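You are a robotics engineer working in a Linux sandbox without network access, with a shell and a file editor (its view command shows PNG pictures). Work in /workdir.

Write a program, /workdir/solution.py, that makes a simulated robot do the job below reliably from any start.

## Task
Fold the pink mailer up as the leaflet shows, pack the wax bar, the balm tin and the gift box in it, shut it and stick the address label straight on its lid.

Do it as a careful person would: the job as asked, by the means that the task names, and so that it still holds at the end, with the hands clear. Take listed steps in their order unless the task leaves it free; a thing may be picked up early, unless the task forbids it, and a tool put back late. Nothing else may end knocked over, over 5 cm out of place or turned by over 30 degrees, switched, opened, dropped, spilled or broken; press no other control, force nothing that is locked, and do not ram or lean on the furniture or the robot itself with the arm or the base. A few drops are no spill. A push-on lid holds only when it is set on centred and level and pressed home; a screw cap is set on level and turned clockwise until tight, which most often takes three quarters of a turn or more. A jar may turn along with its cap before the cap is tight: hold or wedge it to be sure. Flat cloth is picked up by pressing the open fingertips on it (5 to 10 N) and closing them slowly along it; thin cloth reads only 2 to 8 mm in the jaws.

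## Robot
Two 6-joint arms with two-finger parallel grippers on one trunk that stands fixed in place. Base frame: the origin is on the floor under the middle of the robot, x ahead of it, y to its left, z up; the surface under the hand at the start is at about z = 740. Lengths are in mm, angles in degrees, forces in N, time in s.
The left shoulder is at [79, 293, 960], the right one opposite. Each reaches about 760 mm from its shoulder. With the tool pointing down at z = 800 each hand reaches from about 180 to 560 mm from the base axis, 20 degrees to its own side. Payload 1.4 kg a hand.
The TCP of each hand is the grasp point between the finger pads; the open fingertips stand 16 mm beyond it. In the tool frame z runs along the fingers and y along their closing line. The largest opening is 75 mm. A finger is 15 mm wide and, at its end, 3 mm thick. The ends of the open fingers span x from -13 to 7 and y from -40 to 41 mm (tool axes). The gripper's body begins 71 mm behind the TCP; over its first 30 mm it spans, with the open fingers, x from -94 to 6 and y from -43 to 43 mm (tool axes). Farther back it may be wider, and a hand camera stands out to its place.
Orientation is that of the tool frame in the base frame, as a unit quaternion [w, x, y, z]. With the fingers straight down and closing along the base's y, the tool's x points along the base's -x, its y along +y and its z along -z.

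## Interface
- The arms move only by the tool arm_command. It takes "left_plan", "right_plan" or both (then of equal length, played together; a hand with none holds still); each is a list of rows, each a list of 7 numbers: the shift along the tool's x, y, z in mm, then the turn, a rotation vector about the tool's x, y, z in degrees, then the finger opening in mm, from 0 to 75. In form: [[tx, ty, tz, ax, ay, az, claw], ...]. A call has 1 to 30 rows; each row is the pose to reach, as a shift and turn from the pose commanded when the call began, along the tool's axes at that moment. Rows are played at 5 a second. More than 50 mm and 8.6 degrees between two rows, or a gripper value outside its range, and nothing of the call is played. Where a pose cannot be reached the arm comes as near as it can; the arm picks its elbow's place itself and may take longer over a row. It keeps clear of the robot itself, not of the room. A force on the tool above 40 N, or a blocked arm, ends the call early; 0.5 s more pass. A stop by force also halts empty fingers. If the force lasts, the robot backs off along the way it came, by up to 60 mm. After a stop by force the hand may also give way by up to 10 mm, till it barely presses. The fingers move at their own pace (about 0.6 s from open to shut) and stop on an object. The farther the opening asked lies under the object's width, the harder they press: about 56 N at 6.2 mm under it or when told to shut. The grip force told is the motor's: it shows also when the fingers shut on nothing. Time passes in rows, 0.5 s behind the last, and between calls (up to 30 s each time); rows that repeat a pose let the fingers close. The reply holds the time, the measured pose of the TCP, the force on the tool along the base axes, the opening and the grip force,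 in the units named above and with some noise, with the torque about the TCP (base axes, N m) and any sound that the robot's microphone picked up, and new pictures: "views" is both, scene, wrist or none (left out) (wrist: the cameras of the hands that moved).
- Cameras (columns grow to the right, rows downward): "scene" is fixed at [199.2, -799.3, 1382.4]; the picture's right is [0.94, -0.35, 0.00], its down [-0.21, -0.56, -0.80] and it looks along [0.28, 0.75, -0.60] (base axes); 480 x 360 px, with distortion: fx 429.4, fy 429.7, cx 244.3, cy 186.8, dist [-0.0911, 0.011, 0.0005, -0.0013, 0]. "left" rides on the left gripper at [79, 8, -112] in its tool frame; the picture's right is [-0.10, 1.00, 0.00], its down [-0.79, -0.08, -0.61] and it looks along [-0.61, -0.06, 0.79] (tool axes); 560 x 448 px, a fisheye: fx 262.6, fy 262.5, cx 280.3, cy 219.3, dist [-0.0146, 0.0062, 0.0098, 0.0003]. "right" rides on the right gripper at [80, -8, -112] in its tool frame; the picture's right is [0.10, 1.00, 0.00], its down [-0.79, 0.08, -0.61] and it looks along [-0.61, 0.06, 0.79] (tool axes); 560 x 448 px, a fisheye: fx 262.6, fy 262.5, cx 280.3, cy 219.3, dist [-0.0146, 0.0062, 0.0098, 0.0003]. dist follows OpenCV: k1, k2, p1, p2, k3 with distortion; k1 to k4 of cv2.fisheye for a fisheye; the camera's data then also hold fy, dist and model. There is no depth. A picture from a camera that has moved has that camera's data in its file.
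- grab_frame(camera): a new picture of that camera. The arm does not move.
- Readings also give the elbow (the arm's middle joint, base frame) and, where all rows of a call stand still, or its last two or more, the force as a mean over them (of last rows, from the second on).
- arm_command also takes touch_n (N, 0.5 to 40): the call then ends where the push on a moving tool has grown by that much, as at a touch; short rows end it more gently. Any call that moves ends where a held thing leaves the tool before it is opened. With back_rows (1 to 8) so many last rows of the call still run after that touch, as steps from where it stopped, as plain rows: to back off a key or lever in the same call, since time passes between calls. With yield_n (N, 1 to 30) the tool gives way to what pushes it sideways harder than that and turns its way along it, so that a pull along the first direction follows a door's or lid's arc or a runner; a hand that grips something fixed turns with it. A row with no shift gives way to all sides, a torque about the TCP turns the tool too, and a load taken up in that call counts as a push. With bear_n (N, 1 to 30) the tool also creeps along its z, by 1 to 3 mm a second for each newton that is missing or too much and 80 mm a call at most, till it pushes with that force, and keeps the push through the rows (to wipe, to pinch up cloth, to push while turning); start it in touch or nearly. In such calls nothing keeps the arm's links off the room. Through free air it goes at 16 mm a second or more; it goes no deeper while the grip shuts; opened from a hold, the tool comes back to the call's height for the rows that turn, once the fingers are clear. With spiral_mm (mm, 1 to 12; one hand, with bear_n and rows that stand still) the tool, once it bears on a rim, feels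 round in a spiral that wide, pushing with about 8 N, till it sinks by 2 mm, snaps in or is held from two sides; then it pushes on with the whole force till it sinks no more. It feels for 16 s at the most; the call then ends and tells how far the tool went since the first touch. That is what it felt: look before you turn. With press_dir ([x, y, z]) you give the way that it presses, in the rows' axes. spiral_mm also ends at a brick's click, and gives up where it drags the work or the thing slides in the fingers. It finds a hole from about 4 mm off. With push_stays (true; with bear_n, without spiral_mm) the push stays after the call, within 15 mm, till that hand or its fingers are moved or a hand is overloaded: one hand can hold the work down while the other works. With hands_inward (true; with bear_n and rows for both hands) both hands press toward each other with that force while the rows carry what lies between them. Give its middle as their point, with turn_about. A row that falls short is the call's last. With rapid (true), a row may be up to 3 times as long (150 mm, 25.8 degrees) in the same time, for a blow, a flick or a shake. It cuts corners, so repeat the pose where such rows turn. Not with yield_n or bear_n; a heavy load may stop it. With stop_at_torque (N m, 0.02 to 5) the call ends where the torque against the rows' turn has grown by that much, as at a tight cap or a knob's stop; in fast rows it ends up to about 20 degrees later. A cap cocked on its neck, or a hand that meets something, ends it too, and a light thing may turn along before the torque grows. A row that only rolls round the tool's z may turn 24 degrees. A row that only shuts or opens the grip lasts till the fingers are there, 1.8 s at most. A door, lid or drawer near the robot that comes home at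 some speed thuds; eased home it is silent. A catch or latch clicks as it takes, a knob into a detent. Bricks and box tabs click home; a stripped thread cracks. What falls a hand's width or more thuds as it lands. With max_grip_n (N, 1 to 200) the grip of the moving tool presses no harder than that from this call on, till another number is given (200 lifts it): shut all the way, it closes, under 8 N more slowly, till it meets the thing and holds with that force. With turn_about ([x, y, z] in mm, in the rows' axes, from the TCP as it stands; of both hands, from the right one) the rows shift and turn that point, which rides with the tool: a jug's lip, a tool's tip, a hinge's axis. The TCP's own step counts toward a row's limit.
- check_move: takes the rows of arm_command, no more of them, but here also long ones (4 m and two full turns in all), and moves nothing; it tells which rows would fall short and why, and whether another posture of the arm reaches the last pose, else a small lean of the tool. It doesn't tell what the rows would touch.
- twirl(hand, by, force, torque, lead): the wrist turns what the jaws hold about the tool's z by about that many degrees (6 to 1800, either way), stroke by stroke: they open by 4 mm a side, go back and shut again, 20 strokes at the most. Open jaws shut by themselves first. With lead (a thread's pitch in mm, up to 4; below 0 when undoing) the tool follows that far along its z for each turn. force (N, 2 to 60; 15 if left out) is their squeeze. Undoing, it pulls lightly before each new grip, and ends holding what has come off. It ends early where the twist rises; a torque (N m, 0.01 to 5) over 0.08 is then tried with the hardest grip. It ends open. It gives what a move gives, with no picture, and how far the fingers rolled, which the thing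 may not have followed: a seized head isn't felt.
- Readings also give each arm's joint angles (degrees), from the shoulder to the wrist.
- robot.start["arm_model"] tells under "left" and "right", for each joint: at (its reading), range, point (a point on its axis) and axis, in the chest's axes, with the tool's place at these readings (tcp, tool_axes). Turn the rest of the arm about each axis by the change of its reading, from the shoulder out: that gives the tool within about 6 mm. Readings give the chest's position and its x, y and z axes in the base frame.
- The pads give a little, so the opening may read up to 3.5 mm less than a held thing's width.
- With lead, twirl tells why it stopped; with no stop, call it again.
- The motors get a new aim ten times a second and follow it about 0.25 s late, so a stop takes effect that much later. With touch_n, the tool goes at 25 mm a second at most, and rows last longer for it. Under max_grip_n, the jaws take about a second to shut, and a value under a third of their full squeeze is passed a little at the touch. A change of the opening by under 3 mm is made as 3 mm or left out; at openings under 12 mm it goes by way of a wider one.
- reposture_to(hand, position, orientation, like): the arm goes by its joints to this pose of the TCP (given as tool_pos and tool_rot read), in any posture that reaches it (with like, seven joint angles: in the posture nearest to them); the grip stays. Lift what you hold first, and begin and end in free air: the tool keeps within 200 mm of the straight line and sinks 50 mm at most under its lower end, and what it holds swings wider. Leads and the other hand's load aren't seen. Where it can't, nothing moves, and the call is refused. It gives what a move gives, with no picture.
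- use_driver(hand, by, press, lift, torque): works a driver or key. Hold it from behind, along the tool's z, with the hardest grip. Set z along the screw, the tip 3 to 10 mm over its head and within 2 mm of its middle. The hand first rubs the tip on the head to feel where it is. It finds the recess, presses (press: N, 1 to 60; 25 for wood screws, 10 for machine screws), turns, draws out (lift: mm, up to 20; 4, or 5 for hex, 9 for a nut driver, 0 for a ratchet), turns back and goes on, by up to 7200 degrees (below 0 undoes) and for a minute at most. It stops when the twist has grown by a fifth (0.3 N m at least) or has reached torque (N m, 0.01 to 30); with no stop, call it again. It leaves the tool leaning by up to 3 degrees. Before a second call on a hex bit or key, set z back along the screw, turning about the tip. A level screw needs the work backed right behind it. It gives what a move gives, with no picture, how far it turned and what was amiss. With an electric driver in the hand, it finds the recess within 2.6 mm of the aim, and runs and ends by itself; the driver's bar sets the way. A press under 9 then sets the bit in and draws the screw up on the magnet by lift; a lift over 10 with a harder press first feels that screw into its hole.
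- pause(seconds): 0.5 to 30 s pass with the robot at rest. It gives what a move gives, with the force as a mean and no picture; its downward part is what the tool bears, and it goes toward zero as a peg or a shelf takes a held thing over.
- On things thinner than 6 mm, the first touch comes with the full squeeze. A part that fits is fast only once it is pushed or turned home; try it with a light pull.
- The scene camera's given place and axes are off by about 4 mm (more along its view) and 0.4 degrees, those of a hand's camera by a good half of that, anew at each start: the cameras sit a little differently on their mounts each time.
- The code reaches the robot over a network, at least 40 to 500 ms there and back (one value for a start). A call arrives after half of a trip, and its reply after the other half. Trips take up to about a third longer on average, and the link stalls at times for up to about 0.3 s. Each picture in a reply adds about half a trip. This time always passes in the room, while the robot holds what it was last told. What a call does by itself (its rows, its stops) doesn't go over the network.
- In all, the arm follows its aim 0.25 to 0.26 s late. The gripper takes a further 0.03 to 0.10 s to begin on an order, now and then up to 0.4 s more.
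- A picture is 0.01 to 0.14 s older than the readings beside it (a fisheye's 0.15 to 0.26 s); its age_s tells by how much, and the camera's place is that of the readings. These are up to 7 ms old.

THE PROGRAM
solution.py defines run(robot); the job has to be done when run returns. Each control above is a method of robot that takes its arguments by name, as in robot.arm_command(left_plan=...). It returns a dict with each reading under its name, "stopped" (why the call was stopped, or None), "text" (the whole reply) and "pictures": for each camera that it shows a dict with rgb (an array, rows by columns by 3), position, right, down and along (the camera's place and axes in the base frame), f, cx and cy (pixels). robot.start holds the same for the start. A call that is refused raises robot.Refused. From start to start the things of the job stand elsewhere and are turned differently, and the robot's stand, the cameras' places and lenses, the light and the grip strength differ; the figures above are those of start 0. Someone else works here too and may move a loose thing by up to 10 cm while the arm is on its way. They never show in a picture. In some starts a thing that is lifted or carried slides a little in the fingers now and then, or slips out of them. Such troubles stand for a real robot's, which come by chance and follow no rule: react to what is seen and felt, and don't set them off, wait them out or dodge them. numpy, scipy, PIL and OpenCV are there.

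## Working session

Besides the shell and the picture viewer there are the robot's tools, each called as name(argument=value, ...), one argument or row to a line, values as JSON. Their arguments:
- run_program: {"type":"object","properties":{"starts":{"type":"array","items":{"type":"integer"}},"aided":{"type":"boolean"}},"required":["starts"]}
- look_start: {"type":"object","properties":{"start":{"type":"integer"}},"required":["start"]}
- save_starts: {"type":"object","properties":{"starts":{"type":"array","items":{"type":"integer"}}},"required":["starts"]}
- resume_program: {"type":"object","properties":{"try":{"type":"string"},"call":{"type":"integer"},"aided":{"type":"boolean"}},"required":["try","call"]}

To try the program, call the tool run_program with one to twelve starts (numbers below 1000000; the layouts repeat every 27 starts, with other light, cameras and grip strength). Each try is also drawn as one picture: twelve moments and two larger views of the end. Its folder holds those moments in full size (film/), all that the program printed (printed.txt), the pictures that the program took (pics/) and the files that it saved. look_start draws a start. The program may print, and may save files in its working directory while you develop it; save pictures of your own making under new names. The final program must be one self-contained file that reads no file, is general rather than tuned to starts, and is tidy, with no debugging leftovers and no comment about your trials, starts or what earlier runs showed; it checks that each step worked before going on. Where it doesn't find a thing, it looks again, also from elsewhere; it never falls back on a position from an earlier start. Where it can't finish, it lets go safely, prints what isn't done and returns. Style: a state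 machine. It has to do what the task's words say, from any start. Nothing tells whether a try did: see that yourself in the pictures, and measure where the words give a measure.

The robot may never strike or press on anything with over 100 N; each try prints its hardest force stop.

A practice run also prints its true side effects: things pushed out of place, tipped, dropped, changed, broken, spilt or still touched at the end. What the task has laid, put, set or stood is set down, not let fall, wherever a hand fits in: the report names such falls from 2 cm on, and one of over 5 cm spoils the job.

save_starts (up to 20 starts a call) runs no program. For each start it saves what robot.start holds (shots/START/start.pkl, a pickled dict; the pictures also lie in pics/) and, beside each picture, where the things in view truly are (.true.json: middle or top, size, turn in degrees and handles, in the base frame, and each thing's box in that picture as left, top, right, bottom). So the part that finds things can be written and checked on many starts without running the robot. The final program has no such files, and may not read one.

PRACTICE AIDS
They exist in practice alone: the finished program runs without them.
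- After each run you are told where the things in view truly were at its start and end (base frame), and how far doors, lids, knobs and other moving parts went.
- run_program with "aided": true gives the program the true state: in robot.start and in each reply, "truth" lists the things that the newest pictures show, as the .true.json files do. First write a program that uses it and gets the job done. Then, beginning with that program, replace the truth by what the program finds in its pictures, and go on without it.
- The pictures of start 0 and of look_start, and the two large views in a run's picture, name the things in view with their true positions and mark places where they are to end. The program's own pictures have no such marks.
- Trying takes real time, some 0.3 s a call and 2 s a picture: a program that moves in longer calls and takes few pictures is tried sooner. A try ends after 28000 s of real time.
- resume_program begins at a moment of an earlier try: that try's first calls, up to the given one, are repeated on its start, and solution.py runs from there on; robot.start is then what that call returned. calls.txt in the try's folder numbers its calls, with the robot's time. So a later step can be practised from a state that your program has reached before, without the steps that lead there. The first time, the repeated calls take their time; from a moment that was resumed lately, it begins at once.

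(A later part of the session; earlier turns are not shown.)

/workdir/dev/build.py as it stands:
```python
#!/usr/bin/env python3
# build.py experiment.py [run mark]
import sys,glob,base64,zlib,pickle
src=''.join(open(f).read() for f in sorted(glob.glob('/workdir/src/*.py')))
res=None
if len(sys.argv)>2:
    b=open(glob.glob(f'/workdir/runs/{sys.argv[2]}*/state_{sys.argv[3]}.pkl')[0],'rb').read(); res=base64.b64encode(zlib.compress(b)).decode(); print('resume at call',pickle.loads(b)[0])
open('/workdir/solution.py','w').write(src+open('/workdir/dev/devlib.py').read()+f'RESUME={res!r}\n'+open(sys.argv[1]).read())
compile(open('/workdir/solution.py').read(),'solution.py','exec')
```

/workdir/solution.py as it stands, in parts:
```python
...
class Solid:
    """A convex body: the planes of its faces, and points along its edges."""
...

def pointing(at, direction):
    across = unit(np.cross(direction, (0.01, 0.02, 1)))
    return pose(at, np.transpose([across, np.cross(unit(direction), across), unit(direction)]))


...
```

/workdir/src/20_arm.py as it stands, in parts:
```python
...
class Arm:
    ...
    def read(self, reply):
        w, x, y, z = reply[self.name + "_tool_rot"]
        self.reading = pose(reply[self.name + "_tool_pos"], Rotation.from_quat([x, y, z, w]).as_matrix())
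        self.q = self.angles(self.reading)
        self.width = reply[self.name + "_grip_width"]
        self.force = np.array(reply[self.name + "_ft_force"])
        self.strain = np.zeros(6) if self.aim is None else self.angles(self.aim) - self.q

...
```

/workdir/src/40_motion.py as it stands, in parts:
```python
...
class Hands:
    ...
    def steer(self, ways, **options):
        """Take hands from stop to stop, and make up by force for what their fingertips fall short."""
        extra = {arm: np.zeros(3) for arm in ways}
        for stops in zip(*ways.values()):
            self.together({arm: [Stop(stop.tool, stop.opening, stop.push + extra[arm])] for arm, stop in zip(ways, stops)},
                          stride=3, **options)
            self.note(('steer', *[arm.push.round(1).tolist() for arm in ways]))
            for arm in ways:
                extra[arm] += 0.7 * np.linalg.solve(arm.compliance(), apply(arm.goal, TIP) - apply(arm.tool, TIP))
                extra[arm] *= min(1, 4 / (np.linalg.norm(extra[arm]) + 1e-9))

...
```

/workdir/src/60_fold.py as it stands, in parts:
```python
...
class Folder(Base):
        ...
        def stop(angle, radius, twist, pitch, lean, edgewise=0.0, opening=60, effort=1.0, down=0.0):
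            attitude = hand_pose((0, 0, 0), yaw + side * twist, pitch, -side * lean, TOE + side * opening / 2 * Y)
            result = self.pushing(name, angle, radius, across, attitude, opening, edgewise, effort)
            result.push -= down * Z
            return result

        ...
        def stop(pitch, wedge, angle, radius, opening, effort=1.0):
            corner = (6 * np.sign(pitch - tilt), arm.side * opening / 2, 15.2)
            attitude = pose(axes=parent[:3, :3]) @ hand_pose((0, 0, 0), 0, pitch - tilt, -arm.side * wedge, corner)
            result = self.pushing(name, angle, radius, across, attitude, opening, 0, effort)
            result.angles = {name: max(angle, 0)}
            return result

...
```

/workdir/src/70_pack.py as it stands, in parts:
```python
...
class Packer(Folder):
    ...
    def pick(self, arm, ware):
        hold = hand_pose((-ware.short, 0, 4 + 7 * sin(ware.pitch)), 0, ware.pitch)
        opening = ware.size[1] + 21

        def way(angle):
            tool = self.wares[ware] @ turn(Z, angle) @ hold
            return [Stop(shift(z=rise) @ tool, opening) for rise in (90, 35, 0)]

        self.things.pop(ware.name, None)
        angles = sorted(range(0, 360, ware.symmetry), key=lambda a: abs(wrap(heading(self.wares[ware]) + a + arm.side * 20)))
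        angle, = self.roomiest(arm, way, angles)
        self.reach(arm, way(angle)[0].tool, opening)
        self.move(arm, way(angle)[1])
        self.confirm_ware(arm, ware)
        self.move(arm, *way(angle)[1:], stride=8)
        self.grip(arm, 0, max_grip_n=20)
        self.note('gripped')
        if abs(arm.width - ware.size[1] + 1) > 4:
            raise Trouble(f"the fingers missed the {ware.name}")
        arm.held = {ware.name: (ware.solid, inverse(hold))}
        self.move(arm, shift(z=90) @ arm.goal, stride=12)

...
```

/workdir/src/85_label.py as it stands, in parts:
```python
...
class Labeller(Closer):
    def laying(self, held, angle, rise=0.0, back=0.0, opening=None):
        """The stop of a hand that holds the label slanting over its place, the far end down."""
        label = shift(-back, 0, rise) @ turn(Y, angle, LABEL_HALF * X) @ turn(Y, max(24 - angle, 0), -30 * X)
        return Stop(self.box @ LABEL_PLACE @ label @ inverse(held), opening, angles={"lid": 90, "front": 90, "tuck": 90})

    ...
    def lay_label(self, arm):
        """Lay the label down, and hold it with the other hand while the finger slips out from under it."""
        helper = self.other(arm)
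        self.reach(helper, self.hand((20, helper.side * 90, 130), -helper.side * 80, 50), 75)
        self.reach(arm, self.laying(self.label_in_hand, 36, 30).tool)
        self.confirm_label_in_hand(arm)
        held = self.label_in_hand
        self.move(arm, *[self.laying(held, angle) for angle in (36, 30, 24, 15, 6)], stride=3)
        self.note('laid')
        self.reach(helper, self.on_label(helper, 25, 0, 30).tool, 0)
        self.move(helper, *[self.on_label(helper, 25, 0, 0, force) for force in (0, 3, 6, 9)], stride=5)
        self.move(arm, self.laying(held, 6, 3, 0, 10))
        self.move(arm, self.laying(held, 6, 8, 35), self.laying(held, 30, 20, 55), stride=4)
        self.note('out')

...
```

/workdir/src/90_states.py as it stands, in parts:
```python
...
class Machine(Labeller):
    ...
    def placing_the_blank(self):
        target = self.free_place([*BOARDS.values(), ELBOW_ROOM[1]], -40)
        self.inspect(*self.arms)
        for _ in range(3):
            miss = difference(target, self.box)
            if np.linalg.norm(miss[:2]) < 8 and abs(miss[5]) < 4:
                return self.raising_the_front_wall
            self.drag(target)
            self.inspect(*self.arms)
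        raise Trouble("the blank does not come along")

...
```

```bash
cd /workdir && cat > dev/ed.py <<'E'
def sub(f,a,b,c=1):
    import glob
    f=glob.glob(f'/workdir/src/{f}*')[0] if '/' not in f else f
    s=open(f).read(); assert a in s,(f,a); open(f,'w').write(s.replace(a,b,c))
def between(f,a,b,new):
    import glob
    f=glob.glob(f'/workdir/src/{f}*')[0] if '/' not in f else f
    s=open(f).read(); i=s.index(a); k=s.index(b,i) if b else len(s); open(f,'w').write(s[:i]+new+s[k:])
E
python3 - <<'E'
exec(open('dev/ed.py').read())
sub('35',"\n\n\ndef pointing(","""
EAR_ROOM = Solid([(x, y, z) for x in (30, 118) for y, z in ((-100, 0), (-155, 0), (-192, 30), (-228, 82), (-100, 82))], 12.0)


def pointing(""")
sub('90',"ELBOW_ROOM[1]]","ELBOW_ROOM[1], EAR_ROOM]")
sub('40',"stop.push + extra[arm])] for arm, stop in zip(ways, stops)},\n                          stride","stop.push + extra[arm], stop.angles)]\n                           for arm, stop in zip(ways, stops)}, stride")
sub('70',"        self.things.pop(ware.name, None)\n","        for name in (ware.name, \"tray\"):\n            self.things.pop(name, None)\n")
sub('85',"max(24 - angle, 0)","max(30 - angle, 0)")
sub('85',"(36, 30, 24, 15, 6)","(36, 30, 22, 14, 6)")
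E
OMP_NUM_THREADS=1 python3 dev/dry.py exp/full.py 17 1 8 15 | grep -v "^down\|^12 \|pick (.*\[\]\|crease_t"; python3 dev/build.py exp/full.py
```

```text
===== 17
   box [395.  44.]
    take_ear (-5,) []
   box [395.  20.]
    reach (0, 0, 0) [(3, 'plate', 'o finger -1', 9)]
seen             hands 5 plate/tip -1/7
===== 1
   box [410. -58.]
    take_ear (0,) []
   box [410.   8.]
    reach (0, 0, 0) [(3, 'plate', 'o finger -1', 16)]
seen             hands 5 plate/tip -1/5
===== 8
   box [410. -22.]
    take_ear (0,) []
   box [410.  56.]
    take_label (30, 90) []
===== 15
   box [440.   2.]
    take_ear (-10,) []
    take_ear (30,) []
   box [395.  68.]
    reach (0, 0, 0) [(3, 'plate', 'o finger -1', 12)]
seen             hands 5 plate/tip -1/7
```

```bash
cd /workdir && ls && wc -l src/*.py exp/full.py dev/*.py solution.py && cat exp/full.py
```

```text
dev
exp
pics
runs
shots
solution.py
src
start0
v
    97 src/10_geom.py
    98 src/15_view.py
   189 src/20_arm.py
   203 src/30_mailer.py
    96 src/35_room.py
    28 src/36_wares.py
   170 src/40_motion.py
    71 src/45_plan.py
    61 src/50_job.py
   288 src/60_fold.py
    59 src/70_pack.py
   145 src/80_close.py
    61 src/85_label.py
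   214 src/90_states.py
    31 exp/full.py
     9 dev/build.py
    17 dev/cam0.py
   122 dev/devlib.py
    69 dev/dry.py
     8 dev/ed.py
    77 dev/flat0.py
    46 dev/kin0.py
    10 dev/layouts.py
    36 dev/lib.py
    23 dev/lib0.py
    14 dev/mont.py
     9 dev/plot.py
    11 dev/t1.py
     2 dev/t10.py
    19 dev/t11.py
    12 dev/t12.py
    18 dev/t13.py
     4 dev/t14.py
     7 dev/t15.py
     9 dev/t16.py
     9 dev/t17.py
    14 dev/t18.py
    12 dev/t19.py
    29 dev/t2.py
    29 dev/t3.py
    16 dev/t4.py
    23 dev/t5.py
     9 dev/t6.py
    35 dev/t7.py
    15 dev/t8.py
    14 dev/t9.py
     8 dev/zoom.py
  1934 solution.py
  4480 total
class Job(Aided,Machine):
    def track(j,unsure=()): j.observe(*j.arms)
    def find_wares(j):
        j.reach(j.left,j.reachable(j.left,hand_pose(j.box[:3,3]+(70,340,170),0,15)),75); j.look(j.left)
        j.wares={w:j.true_at(w.name) for w in WARES}; j.set_wares()
    def find_label(j):
        c=j.label[:3,3]-(0,0,75) if hasattr(j,'label') else j.box[:3,3]+(60,-335,0)
        j.reach(j.right,j.reachable(j.right,hand_pose(c+(0,0,170),0,15)),75); j.look(j.right); j.confirm_label(None)
    def confirm_label(j,arm):
        if arm: j.look(arm)
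        j.label=j.true_at('address label')@turn(Z,90); j.label[2,3]=FEEDER_Z; j.things['feeder']=FEEDER,j.label
    def confirm_label_in_hand(j,arm): j.track()
    def seek(j,arm,w): pass
    def confirm_ware(j,arm,w):
        j.look(arm)
        if not DRY: j.wares[w]=j.true_at(w.name); log('    ',w.name,difference(j.box,j.wares[w]),j.robot.truth[w.name]['tilt'])
    def confirm_load(j,arm,w):
        j.track()
        if not DRY:
            t=j.robot.truth[w.name]; held=arm.held[w.name][1]; d=apply(inverse(arm.tool@held)@j.gauge,t['centre'])-w.size[2]/2*Z; log('     in hand',d,t['tilt'])
    def calibrate(j):
        super().calibrate(); j.box0=j.box; j.true0=dict(j.robot.truth); j.observe()
    def grip(j,arm,opening,**k):
        super().grip(arm,opening,**k)
        if DRY and k.get('max_grip_n')==20: arm.width=48
def experiment(j):
    name=getattr(j,'state','finding_the_other_things' if DRY else 'finding_the_mailer')
    while name:
        nxt=getattr(j,name)(); j.state=name=nxt and nxt.__name__; mark(j,str(name))
        if DRY and name in('raising_the_front_wall','raising_the_right_side'): print('   box',j.box[:2,3])
if DRY: LIM.update(hands=8,joint=4,room=4,card=0,finger=-99)
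```

```bash
cd /workdir && cat dev/devlib.py dev/build.py && cat src/90_states.py
```

```text
# ---- development only
import pickle, base64, zlib, time, traceback, json
np.set_printoptions(precision=1,suppress=True,linewidth=220)
_LOG=open('log.txt','w')
def log(*a):
    print(*[round(float(x),2) if isinstance(x,(float,np.floating)) else x for x in a],file=_LOG,flush=True)
NAMES={'front wall':'front','back wall':'back','lid':'lid','tuck flap':'tuck'}
for _s in('left','right'):
    for _a,_b in(('front ear',)*2,('back ear',)*2,('lid wing','wing'),('outer wall','outer'),('wall top','top'),('inner wall','inner')): NAMES[f'{_s} {_a}']=f'{_s} {_b}'
class Rec:
    def __init__(s,robot,n=0):
        s.r=robot; s.start=robot.start; s.Refused=robot.Refused; s.n=n; s.truth={}; s.ang={}; s.job=None; s.fresh=[]; s.take(robot.start); s.pics=[]
    def take(s,r):
        s.fresh=[]
        for t in r.get('truth',[]):
            s.truth[t['name']]=t; k=NAMES.get(t['name'][12:])
            if k: s.ang[k]=t['now']; s.fresh.append(k)
        for w in('front','back'):
            for k in [k for k in s.fresh if k.endswith(w+' ear')][:1]:
                if w not in s.fresh:
                    a=np.array(s.truth['pink mailer '+k]['axis'])*(1 if k[0]=='l' else -1); s.ang[w]=float(atan2(abs(a[2]),np.sign(a[0])*np.hypot(a[0],a[1]))); s.fresh.append(w); s.truth.pop(f'pink mailer {w} wall',0)
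    def __getattr__(s,n):
        def f(**kw):
            try: r=getattr(s.r,n)(**kw)
            finally: s.n+=1
            s.take(r)
            for l in r['text'].split('\n'):
                if not l.startswith(('clock','left_','right_','chest','taken')) and 'joints allow' not in l: log('  !',s.n,l)
            for c,p in r['pictures'].items():
                j=s.job
                s.pics.append(dict(n=s.n,cam=c,pic=p,truth=dict(s.truth),ang=dict(s.ang),fresh=s.fresh,state=j and pickle.dumps(state_of(j))))
            return r
        return f
def state_of(j):
    d={k:v for k,v in j.__dict__.items() if k not in('robot','left','right','arms','reply')}
    d['_arms']=[dict(a.__dict__) for a in j.arms]; return d
def mark(j,name):
    pickle.dump((j.robot.n,state_of(j),j.robot.truth,j.robot.ang),open(f'state_{name}.pkl','wb')); log('== mark',name,j.robot.n,'t',j.reply.get('clock'))
def short(k): return ''.join(w[0].upper() for w in k.split()) if ' ' in k else k
def show(j,tag='',pic=None):
    r=j.robot
    for c in (pic or '').split(): r.grab_frame(camera=c)
    m=r.truth.get('pink mailer',{}); B=inverse(j.box)
    log(f'[{r.n}]',tag,m.get('centre'),m.get('yaw',-90)+90,m.get('tilt'),' '.join(f'{short(k)}={r.ang[k]:.0f}' for k in PANELS if k in r.fresh and abs(r.ang[k])>.5),
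        '|',*[x for a in j.arms if moved(a) for x in (a.name[0],apply(B@a.tool,TIP),apply(B@a.tool,TIP)-apply(B@a.goal,TIP),'F',B[:3,:3]@a.force,f'w{a.width}')])
def run(robot):
    t0=time.time()
    if RESUME:
        n,st,truth,ang=pickle.loads(zlib.decompress(base64.b64decode(RESUME))); rec=Rec(robot,n); rec.truth={**truth,**rec.truth}; rec.ang={**ang,**rec.ang}
        j=Job.__new__(Job); j.arms=[Arm.__new__(Arm),Arm.__new__(Arm)]; j.left,j.right=j.arms
        for a,d in zip(j.arms,st.pop('_arms')): a.__dict__.update(d)
        j.__dict__.update(st); j.robot=rec; j.reply=robot.start
    else:
        rec=Rec(robot); j=Job(rec)
    rec.job=j
    try: experiment(j)
    except Exception: log("".join(l for l in traceback.format_exc().splitlines(True) if "~~" not in l and "^^" not in l)); print("CRASH")
    mark(j,'end'); log('real',time.time()-t0,'cpu',time.process_time(),'pics',len(rec.pics))
    pickle.dump(rec.pics,open('pics.pkl','wb'))
_LAST={}; DRY=0
def moved(a):
    p=np.r_[apply(a.tool,TIP),a.aim[:3,3],a.width]; m=np.abs(p-_LAST.get(a.name,0)).max()>1.5
    if m: _LAST[a.name]=p
    return m
class Aided:
    """truth in place of the tracker"""
    verbose=1; clicks=0
    def roomiest(j,arm,way,*ch):
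        try: b=super().roomiest(arm,way,*ch)
        except Trouble:
            for c in list(itertools.product(*ch))[:4]: log('   ',c,why(j,arm,way(*c)))
            raise
        w=why(j,arm,way(*b)); nm=way.__qualname__.split('.')[1]
        if (w and w[0][0]<6) or (nm!='reach' and b!=tuple(c[0] for c in ch)): log('   ',nm,b,w)
        return b
    def observe(j,*arms,tag=''):
        r=j.robot; seen={}
        for a in arms:
            j.look(a); seen.update({k:t for n,t in r.truth.items() for k in [NAMES.get(n[12:])] if k in r.fresh})
        if not arms: seen={k:t for n,t in r.truth.items() for k in [NAMES.get(n[12:])] if k in r.fresh}
        j.angles.update({k:t['now'] for k,t in seen.items()})
        j.angles.update({k:r.ang[k] for k in('front','back')})
        for k,t in seen.items():
            par=PANELS[k][0]
            if par not in seen and par[-5:]=='outer' and len(seen)>2:
                B=true_box({n:u for n,u in seen.items() if not(n.startswith(par[:-5]) and n[-3:] in('top','ner'))},j.angles); q=apply(inverse(B),t['pivot'])
                j.angles[par]=r.ang[par]=atan2(q[2]-1.5,abs(q[1])-93.3); log('  (derived',par,j.angles[par])
        if not hasattr(j,'gauge'): j.gauge=j.box0@inverse(true_box({NAMES[n[12:]]:t for n,t in j.true0.items() if n[12:] in NAMES},{}))
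        if len(seen)>2: j.box=j.gauge@true_box(seen,j.angles)
        log(f'[{r.n}] seen',tag,j.box[:2,3],heading(j.box),' '.join(f'{short(k)}={j.angles[k]:.0f}' for k in PANELS if (k in seen or k in('front','back')) and abs(j.angles[k])>.5))
    def true_at(j,name):
        t=j.robot.truth[name]; return j.gauge@on_table(*t['centre'][:2],t['yaw'],t['foot_top_z'][0])
    def show_wares(j):
        for w in WARES: a=inverse(j.box)@j.true_at(w.name); log('    ',w.name,a[:3,3],heading(a),j.robot.truth[w.name]['tilt'])
    def note(j,tag=''):
        tag=I(tag) if isinstance(tag,tuple) and not isinstance(tag[0],str) else tag
        r=j.robot; B=inverse(j.box); last=_LAST.setdefault('ang',{}); ch=[k for k in PANELS if k in r.fresh and abs(r.ang[k]-last.get(k,0))>1]; last.update({k:r.ang[k] for k in ch})
        m=r.truth.get('pink mailer',{}); m=(m.get('centre'),m.get('yaw',-90)+90,m.get('tilt'))
        log(f'[{r.n}]',tag,*(m if m!=_LAST.get('m') else ()),' '.join(f'{short(k)}={r.ang[k]:.0f}' for k in ch),'|',
            *[x for a in j.arms if moved(a) for x in (a.name[0],I(apply(B@a.tool,TIP)),I(apply(B@a.tool,TIP)-apply(B@a.goal,TIP)),'F'+I(B[:3,:3]@a.force),f'w{a.width:.0f}')]); _LAST['m']=m
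def I(v): return '('+','.join(str(int(round(x))) for x in v)+')'
def true_box(seen,angles):
    P=panel_poses(pose(),angles); a=[];b=[]
    for k,t in seen.items():
        _,p,ax,o=PANELS[k]; p=p.copy()
        if 'ear' in k: p[0]=89*np.sign(o[0,0])
        if 'wing' in k: p[0]=175
        a.append(apply(P[k],p)[:2]); b.append(t['pivot'][:2])
    a,b=np.array(a)@[1,1j],np.array(b)@[1,1j]; w=np.sum((b-b.mean())*np.conj(a-a.mean())); w/=abs(w); c=b.mean()-w*a.mean()
    return on_table(c.real,c.imag,np.angle(w,deg=True))
def why(j,arm,stops):
    an=dict(j.angles); op=arm.opening; o=j.other(arm); out=[]
    for i,s in enumerate(stops):
        an.update(s.angles); op=op if s.opening is None else s.opening; S=arm_solids(arm,s.tool,op); M=mailer_solids(j.box,an); F={k:S.pop(k) for k in list(S) if k[:3] in('tip','fin')}
        q=arm.motor_angles(s.tool); e=np.r_[np.minimum(q-arm.limits[:,0],arm.limits[:,1]-q),q[2]-arm.crook-14]
        g1=gap({**S,**F},{**{'o '+k:v for k,v in arm_solids(o,o.goal,o.opening).items()},**PLATFORM}); g2=gap(S,{**M,**TABLE,**j.things}); g3=gap(F,{**{k:v for k,v in M.items() if k not in s.angles and apply(v[1],v[0].middle)[2]>745},**j.things})
        out+=[(round(3*(e.min()-3)),'joint',int(e.argmin()),i),(round(g1[0]-8),*g1[1:],i),(round(g2[0]),*g2[1:],i),(round(g3[0]+6),*g3[1:],i)]
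    seen={}
    for x in sorted(out,key=lambda x:x[0]): seen.setdefault(x[1:3],x)
    return [x for x in seen.values() if x[0]<12][:3]
Arm.held={}
Arm.holding=False
#!/usr/bin/env python3
# build.py experiment.py [run mark]
import sys,glob,base64,zlib,pickle
src=''.join(open(f).read() for f in sorted(glob.glob('/workdir/src/*.py')))
res=None
if len(sys.argv)>2:
    b=open(glob.glob(f'/workdir/runs/{sys.argv[2]}*/state_{sys.argv[3]}.pkl')[0],'rb').read(); res=base64.b64encode(zlib.compress(b)).decode(); print('resume at call',pickle.loads(b)[0])
open('/workdir/solution.py','w').write(src+open('/workdir/dev/devlib.py').read()+f'RESUME={res!r}\n'+open(sys.argv[1]).read())
compile(open('/workdir/solution.py').read(),'solution.py','exec')


# ---------------------------------------------------------------- the states

class Machine(Labeller):
    """Each state does one step of the job, checks it, and gives the next state.

    A state that raises Trouble is entered again after the hands have made room and looked anew.
    """

    TRIES = 4

    def expect(self, name, least, most=180):
        if not least <= self.angles.get(name, 0) <= most:
            raise Trouble(f"the {name} stands at {self.angles.get(name, 0):.0f} degrees")

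    def lacks(self, name, least):
        return self.angles.get(name, 0) < least

    def free_place(self, solids, y):
        """The place nearest to the best one for both arms at which the solids keep clear of the other things."""
        def cost(place):
            room = gap({i: (solid, place) for i, solid in enumerate(solids)}, self.things, 14)[0]
            return 2 * abs(place[0, 3] - 410 - 0.3 * max(-40 - place[1, 3], 0)) + abs(place[1, 3] - y) - 30 * room

        return min((on_table(x, y, 0) for x in range(395, 445, 15) for y in range(-160, 110, 6)), key=cost)

    def finding_the_mailer(self):
        self.find_mailer()
        self.calibrate()
        return self.finding_the_other_things

    def finding_the_other_things(self):
        self.find_wares()
        self.find_label()
        return self.placing_the_blank

    def placing_the_blank(self):
        target = self.free_place([*BOARDS.values(), ELBOW_ROOM[1], EAR_ROOM], -40)
        self.inspect(*self.arms)
        for _ in range(3):
            miss = difference(target, self.box)
            if np.linalg.norm(miss[:2]) < 8 and abs(miss[5]) < 4:
                return self.raising_the_front_wall
            self.drag(target)
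            self.inspect(*self.arms)
        raise Trouble("the blank does not come along")

    def raising_the_front_wall(self):
        if not self.left.holding:
            self.pin(self.left, 45, 60, 90, 45)
            self.inspect(self.right)
        if self.lacks("front", 60):
            self.raise_front(self.right)
            self.inspect(self.right, unsure=["front"])
        self.expect("front", 60)
        return self.folding_the_right_ears

    def folding_the_right_ears(self):
        if self.lacks("right front ear", 58):
            self.sweep(self.right, "right front ear", -85)
            self.inspect(self.right, unsure=["right front ear"])
        if self.lacks("right back ear", 58):
            self.fold_flat_ear(self.right)
            self.inspect(self.right, unsure=["right back ear"])
        self.expect("right front ear", 58)
        self.expect("right back ear", 58)
        return self.lifting_the_back_wall

    def lifting_the_back_wall(self):
        if not self.right.holding:
            self.take_ear(self.right)
        if self.left.holding:
            self.unpin(self.left)
        self.heave(self.right, 25)
        self.inspect(self.left)
        self.expect("back", 15)
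        return self.folding_the_left_ears

    def folding_the_left_ears(self):
        for name, across in (("left front ear", -85), ("left back ear", 85)):
            if self.lacks(name, 62):
                self.sweep(self.left, name, across)
                self.inspect(self.left, unsure=[name])
            self.expect(name, 62)
        return self.raising_the_left_side

    def raising_the_left_side(self):
        self.heave(self.right, min(self.right.lead + 46, 50))
        self.inspect(self.left)
        if self.lacks("left outer", 22):
            self.raise_side(self.left)
            self.inspect(self.left, unsure=["left outer"])
        self.expect("left outer", 22)
        return self.changing_hands

    def changing_hands(self):
        if not self.left.holding:
            self.take_ear(self.left)
        if self.right.holding:
            self.carry(self.free_place([ELBOW_ROOM[-1], block((-60, 160), (0, 170), (0, 30))], -10))
            self.let_go(self.right)
        self.inspect(self.right)
        return self.raising_the_right_side

    def raising_the_right_side(self):
        if self.lacks("right outer", 22):
            self.raise_side(self.right)
            self.inspect(self.right, unsure=["right outer"])
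        self.expect("right outer", 22)
        return self.standing_the_walls_upright

    def standing_the_walls_upright(self):
        self.heave(self.left, min(self.left.lead + 54, 88))
        self.inspect(self.right)
        if self.lacks("front", 80):
            self.right_front(self.right)
        self.clamp_ears(self.right)
        self.let_go(self.left)
        self.inspect(self.left, unsure=["left outer"])
        return self.rolling_the_left_wall

    def rolling_the_left_wall(self):
        self.roll_side(self.left)
        self.press_tabs(self.left)
        self.let_go(self.right)
        self.inspect(self.right, unsure=["right outer"])
        return self.rolling_the_right_wall

    def rolling_the_right_wall(self):
        self.roll_side(self.right)
        self.press_tabs(self.right)
        self.let_go(self.right, rise=100)
        self.inspect(self.right)
        return self.leaning_the_lid_back

    def leaning_the_lid_back(self):
        self.lean_lid(self.right)
        self.inspect(self.right, unsure=["lid"])
        self.expect("lid", -45, -15)
        self.let_go(self.left, rise=70)
        return self.packing

    def packing(self):
        for ware in WARES:
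            if not self.is_packed(ware):
                if not self.left.held:
                    self.seek(self.left, ware)
                    self.pick(self.left, ware)
                self.inspect(self.right)
                self.put(self.left, ware)
                self.confirm_ware(self.left, ware)
                if not self.is_packed(ware):
                    raise Trouble(f"the {ware.name} is not in the mailer")
        return self.creasing_the_tuck_flap

    def creasing_the_tuck_flap(self):
        if not self.left.holding:
            self.inspect(*self.arms)
            self.hold_wall(self.left)
            self.inspect(self.right)
        if self.lacks("tuck", 33):
            self.crease_tuck(self.right)
            self.inspect(self.right, unsure=["lid", "tuck"])
        self.expect("tuck", 33)
        self.let_go(self.left, rise=70)
        return self.folding_the_wings

    def folding_the_wings(self):
        self.inspect(*self.arms)
        self.fold_wings()
        self.inspect(*self.arms, unsure=["lid", "left wing", "right wing"])
        self.expect("left wing", 38)
        self.expect("right wing", 38)
        return self.lowering_the_lid

    def lowering_the_lid(self):
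        self.lower_lid()
        self.inspect(*self.arms, unsure=["lid", "tuck", "left wing", "right wing"])
        self.expect("lid", 30)
        self.expect("left wing", 80)
        self.expect("right wing", 80)
        return self.tucking_the_flap_in

    def tucking_the_flap_in(self):
        if not self.left.holding:
            self.bear_on_wall(self.left)
            self.inspect(self.right)
        self.tuck_in(self.right)
        self.inspect(self.right, unsure=["lid", "tuck"])
        self.expect("tuck", 85)
        return self.pressing_the_lid_shut

    def pressing_the_lid_shut(self):
        self.press_lid(self.right)
        if self.left.holding:
            self.unpin(self.left)
        self.inspect(*self.arms, unsure=["lid"])
        self.expect("lid", 86)
        return self.taking_the_label

    def taking_the_label(self):
        self.find_label()
        self.take_label(self.right)
        return self.sticking_the_label_on

    def sticking_the_label_on(self):
        self.lay_label(self.right)
        return self.smoothing_the_label

    def smoothing_the_label(self):
        self.smooth_label(self.left)
        self.inspect(*self.arms)
        return None
```

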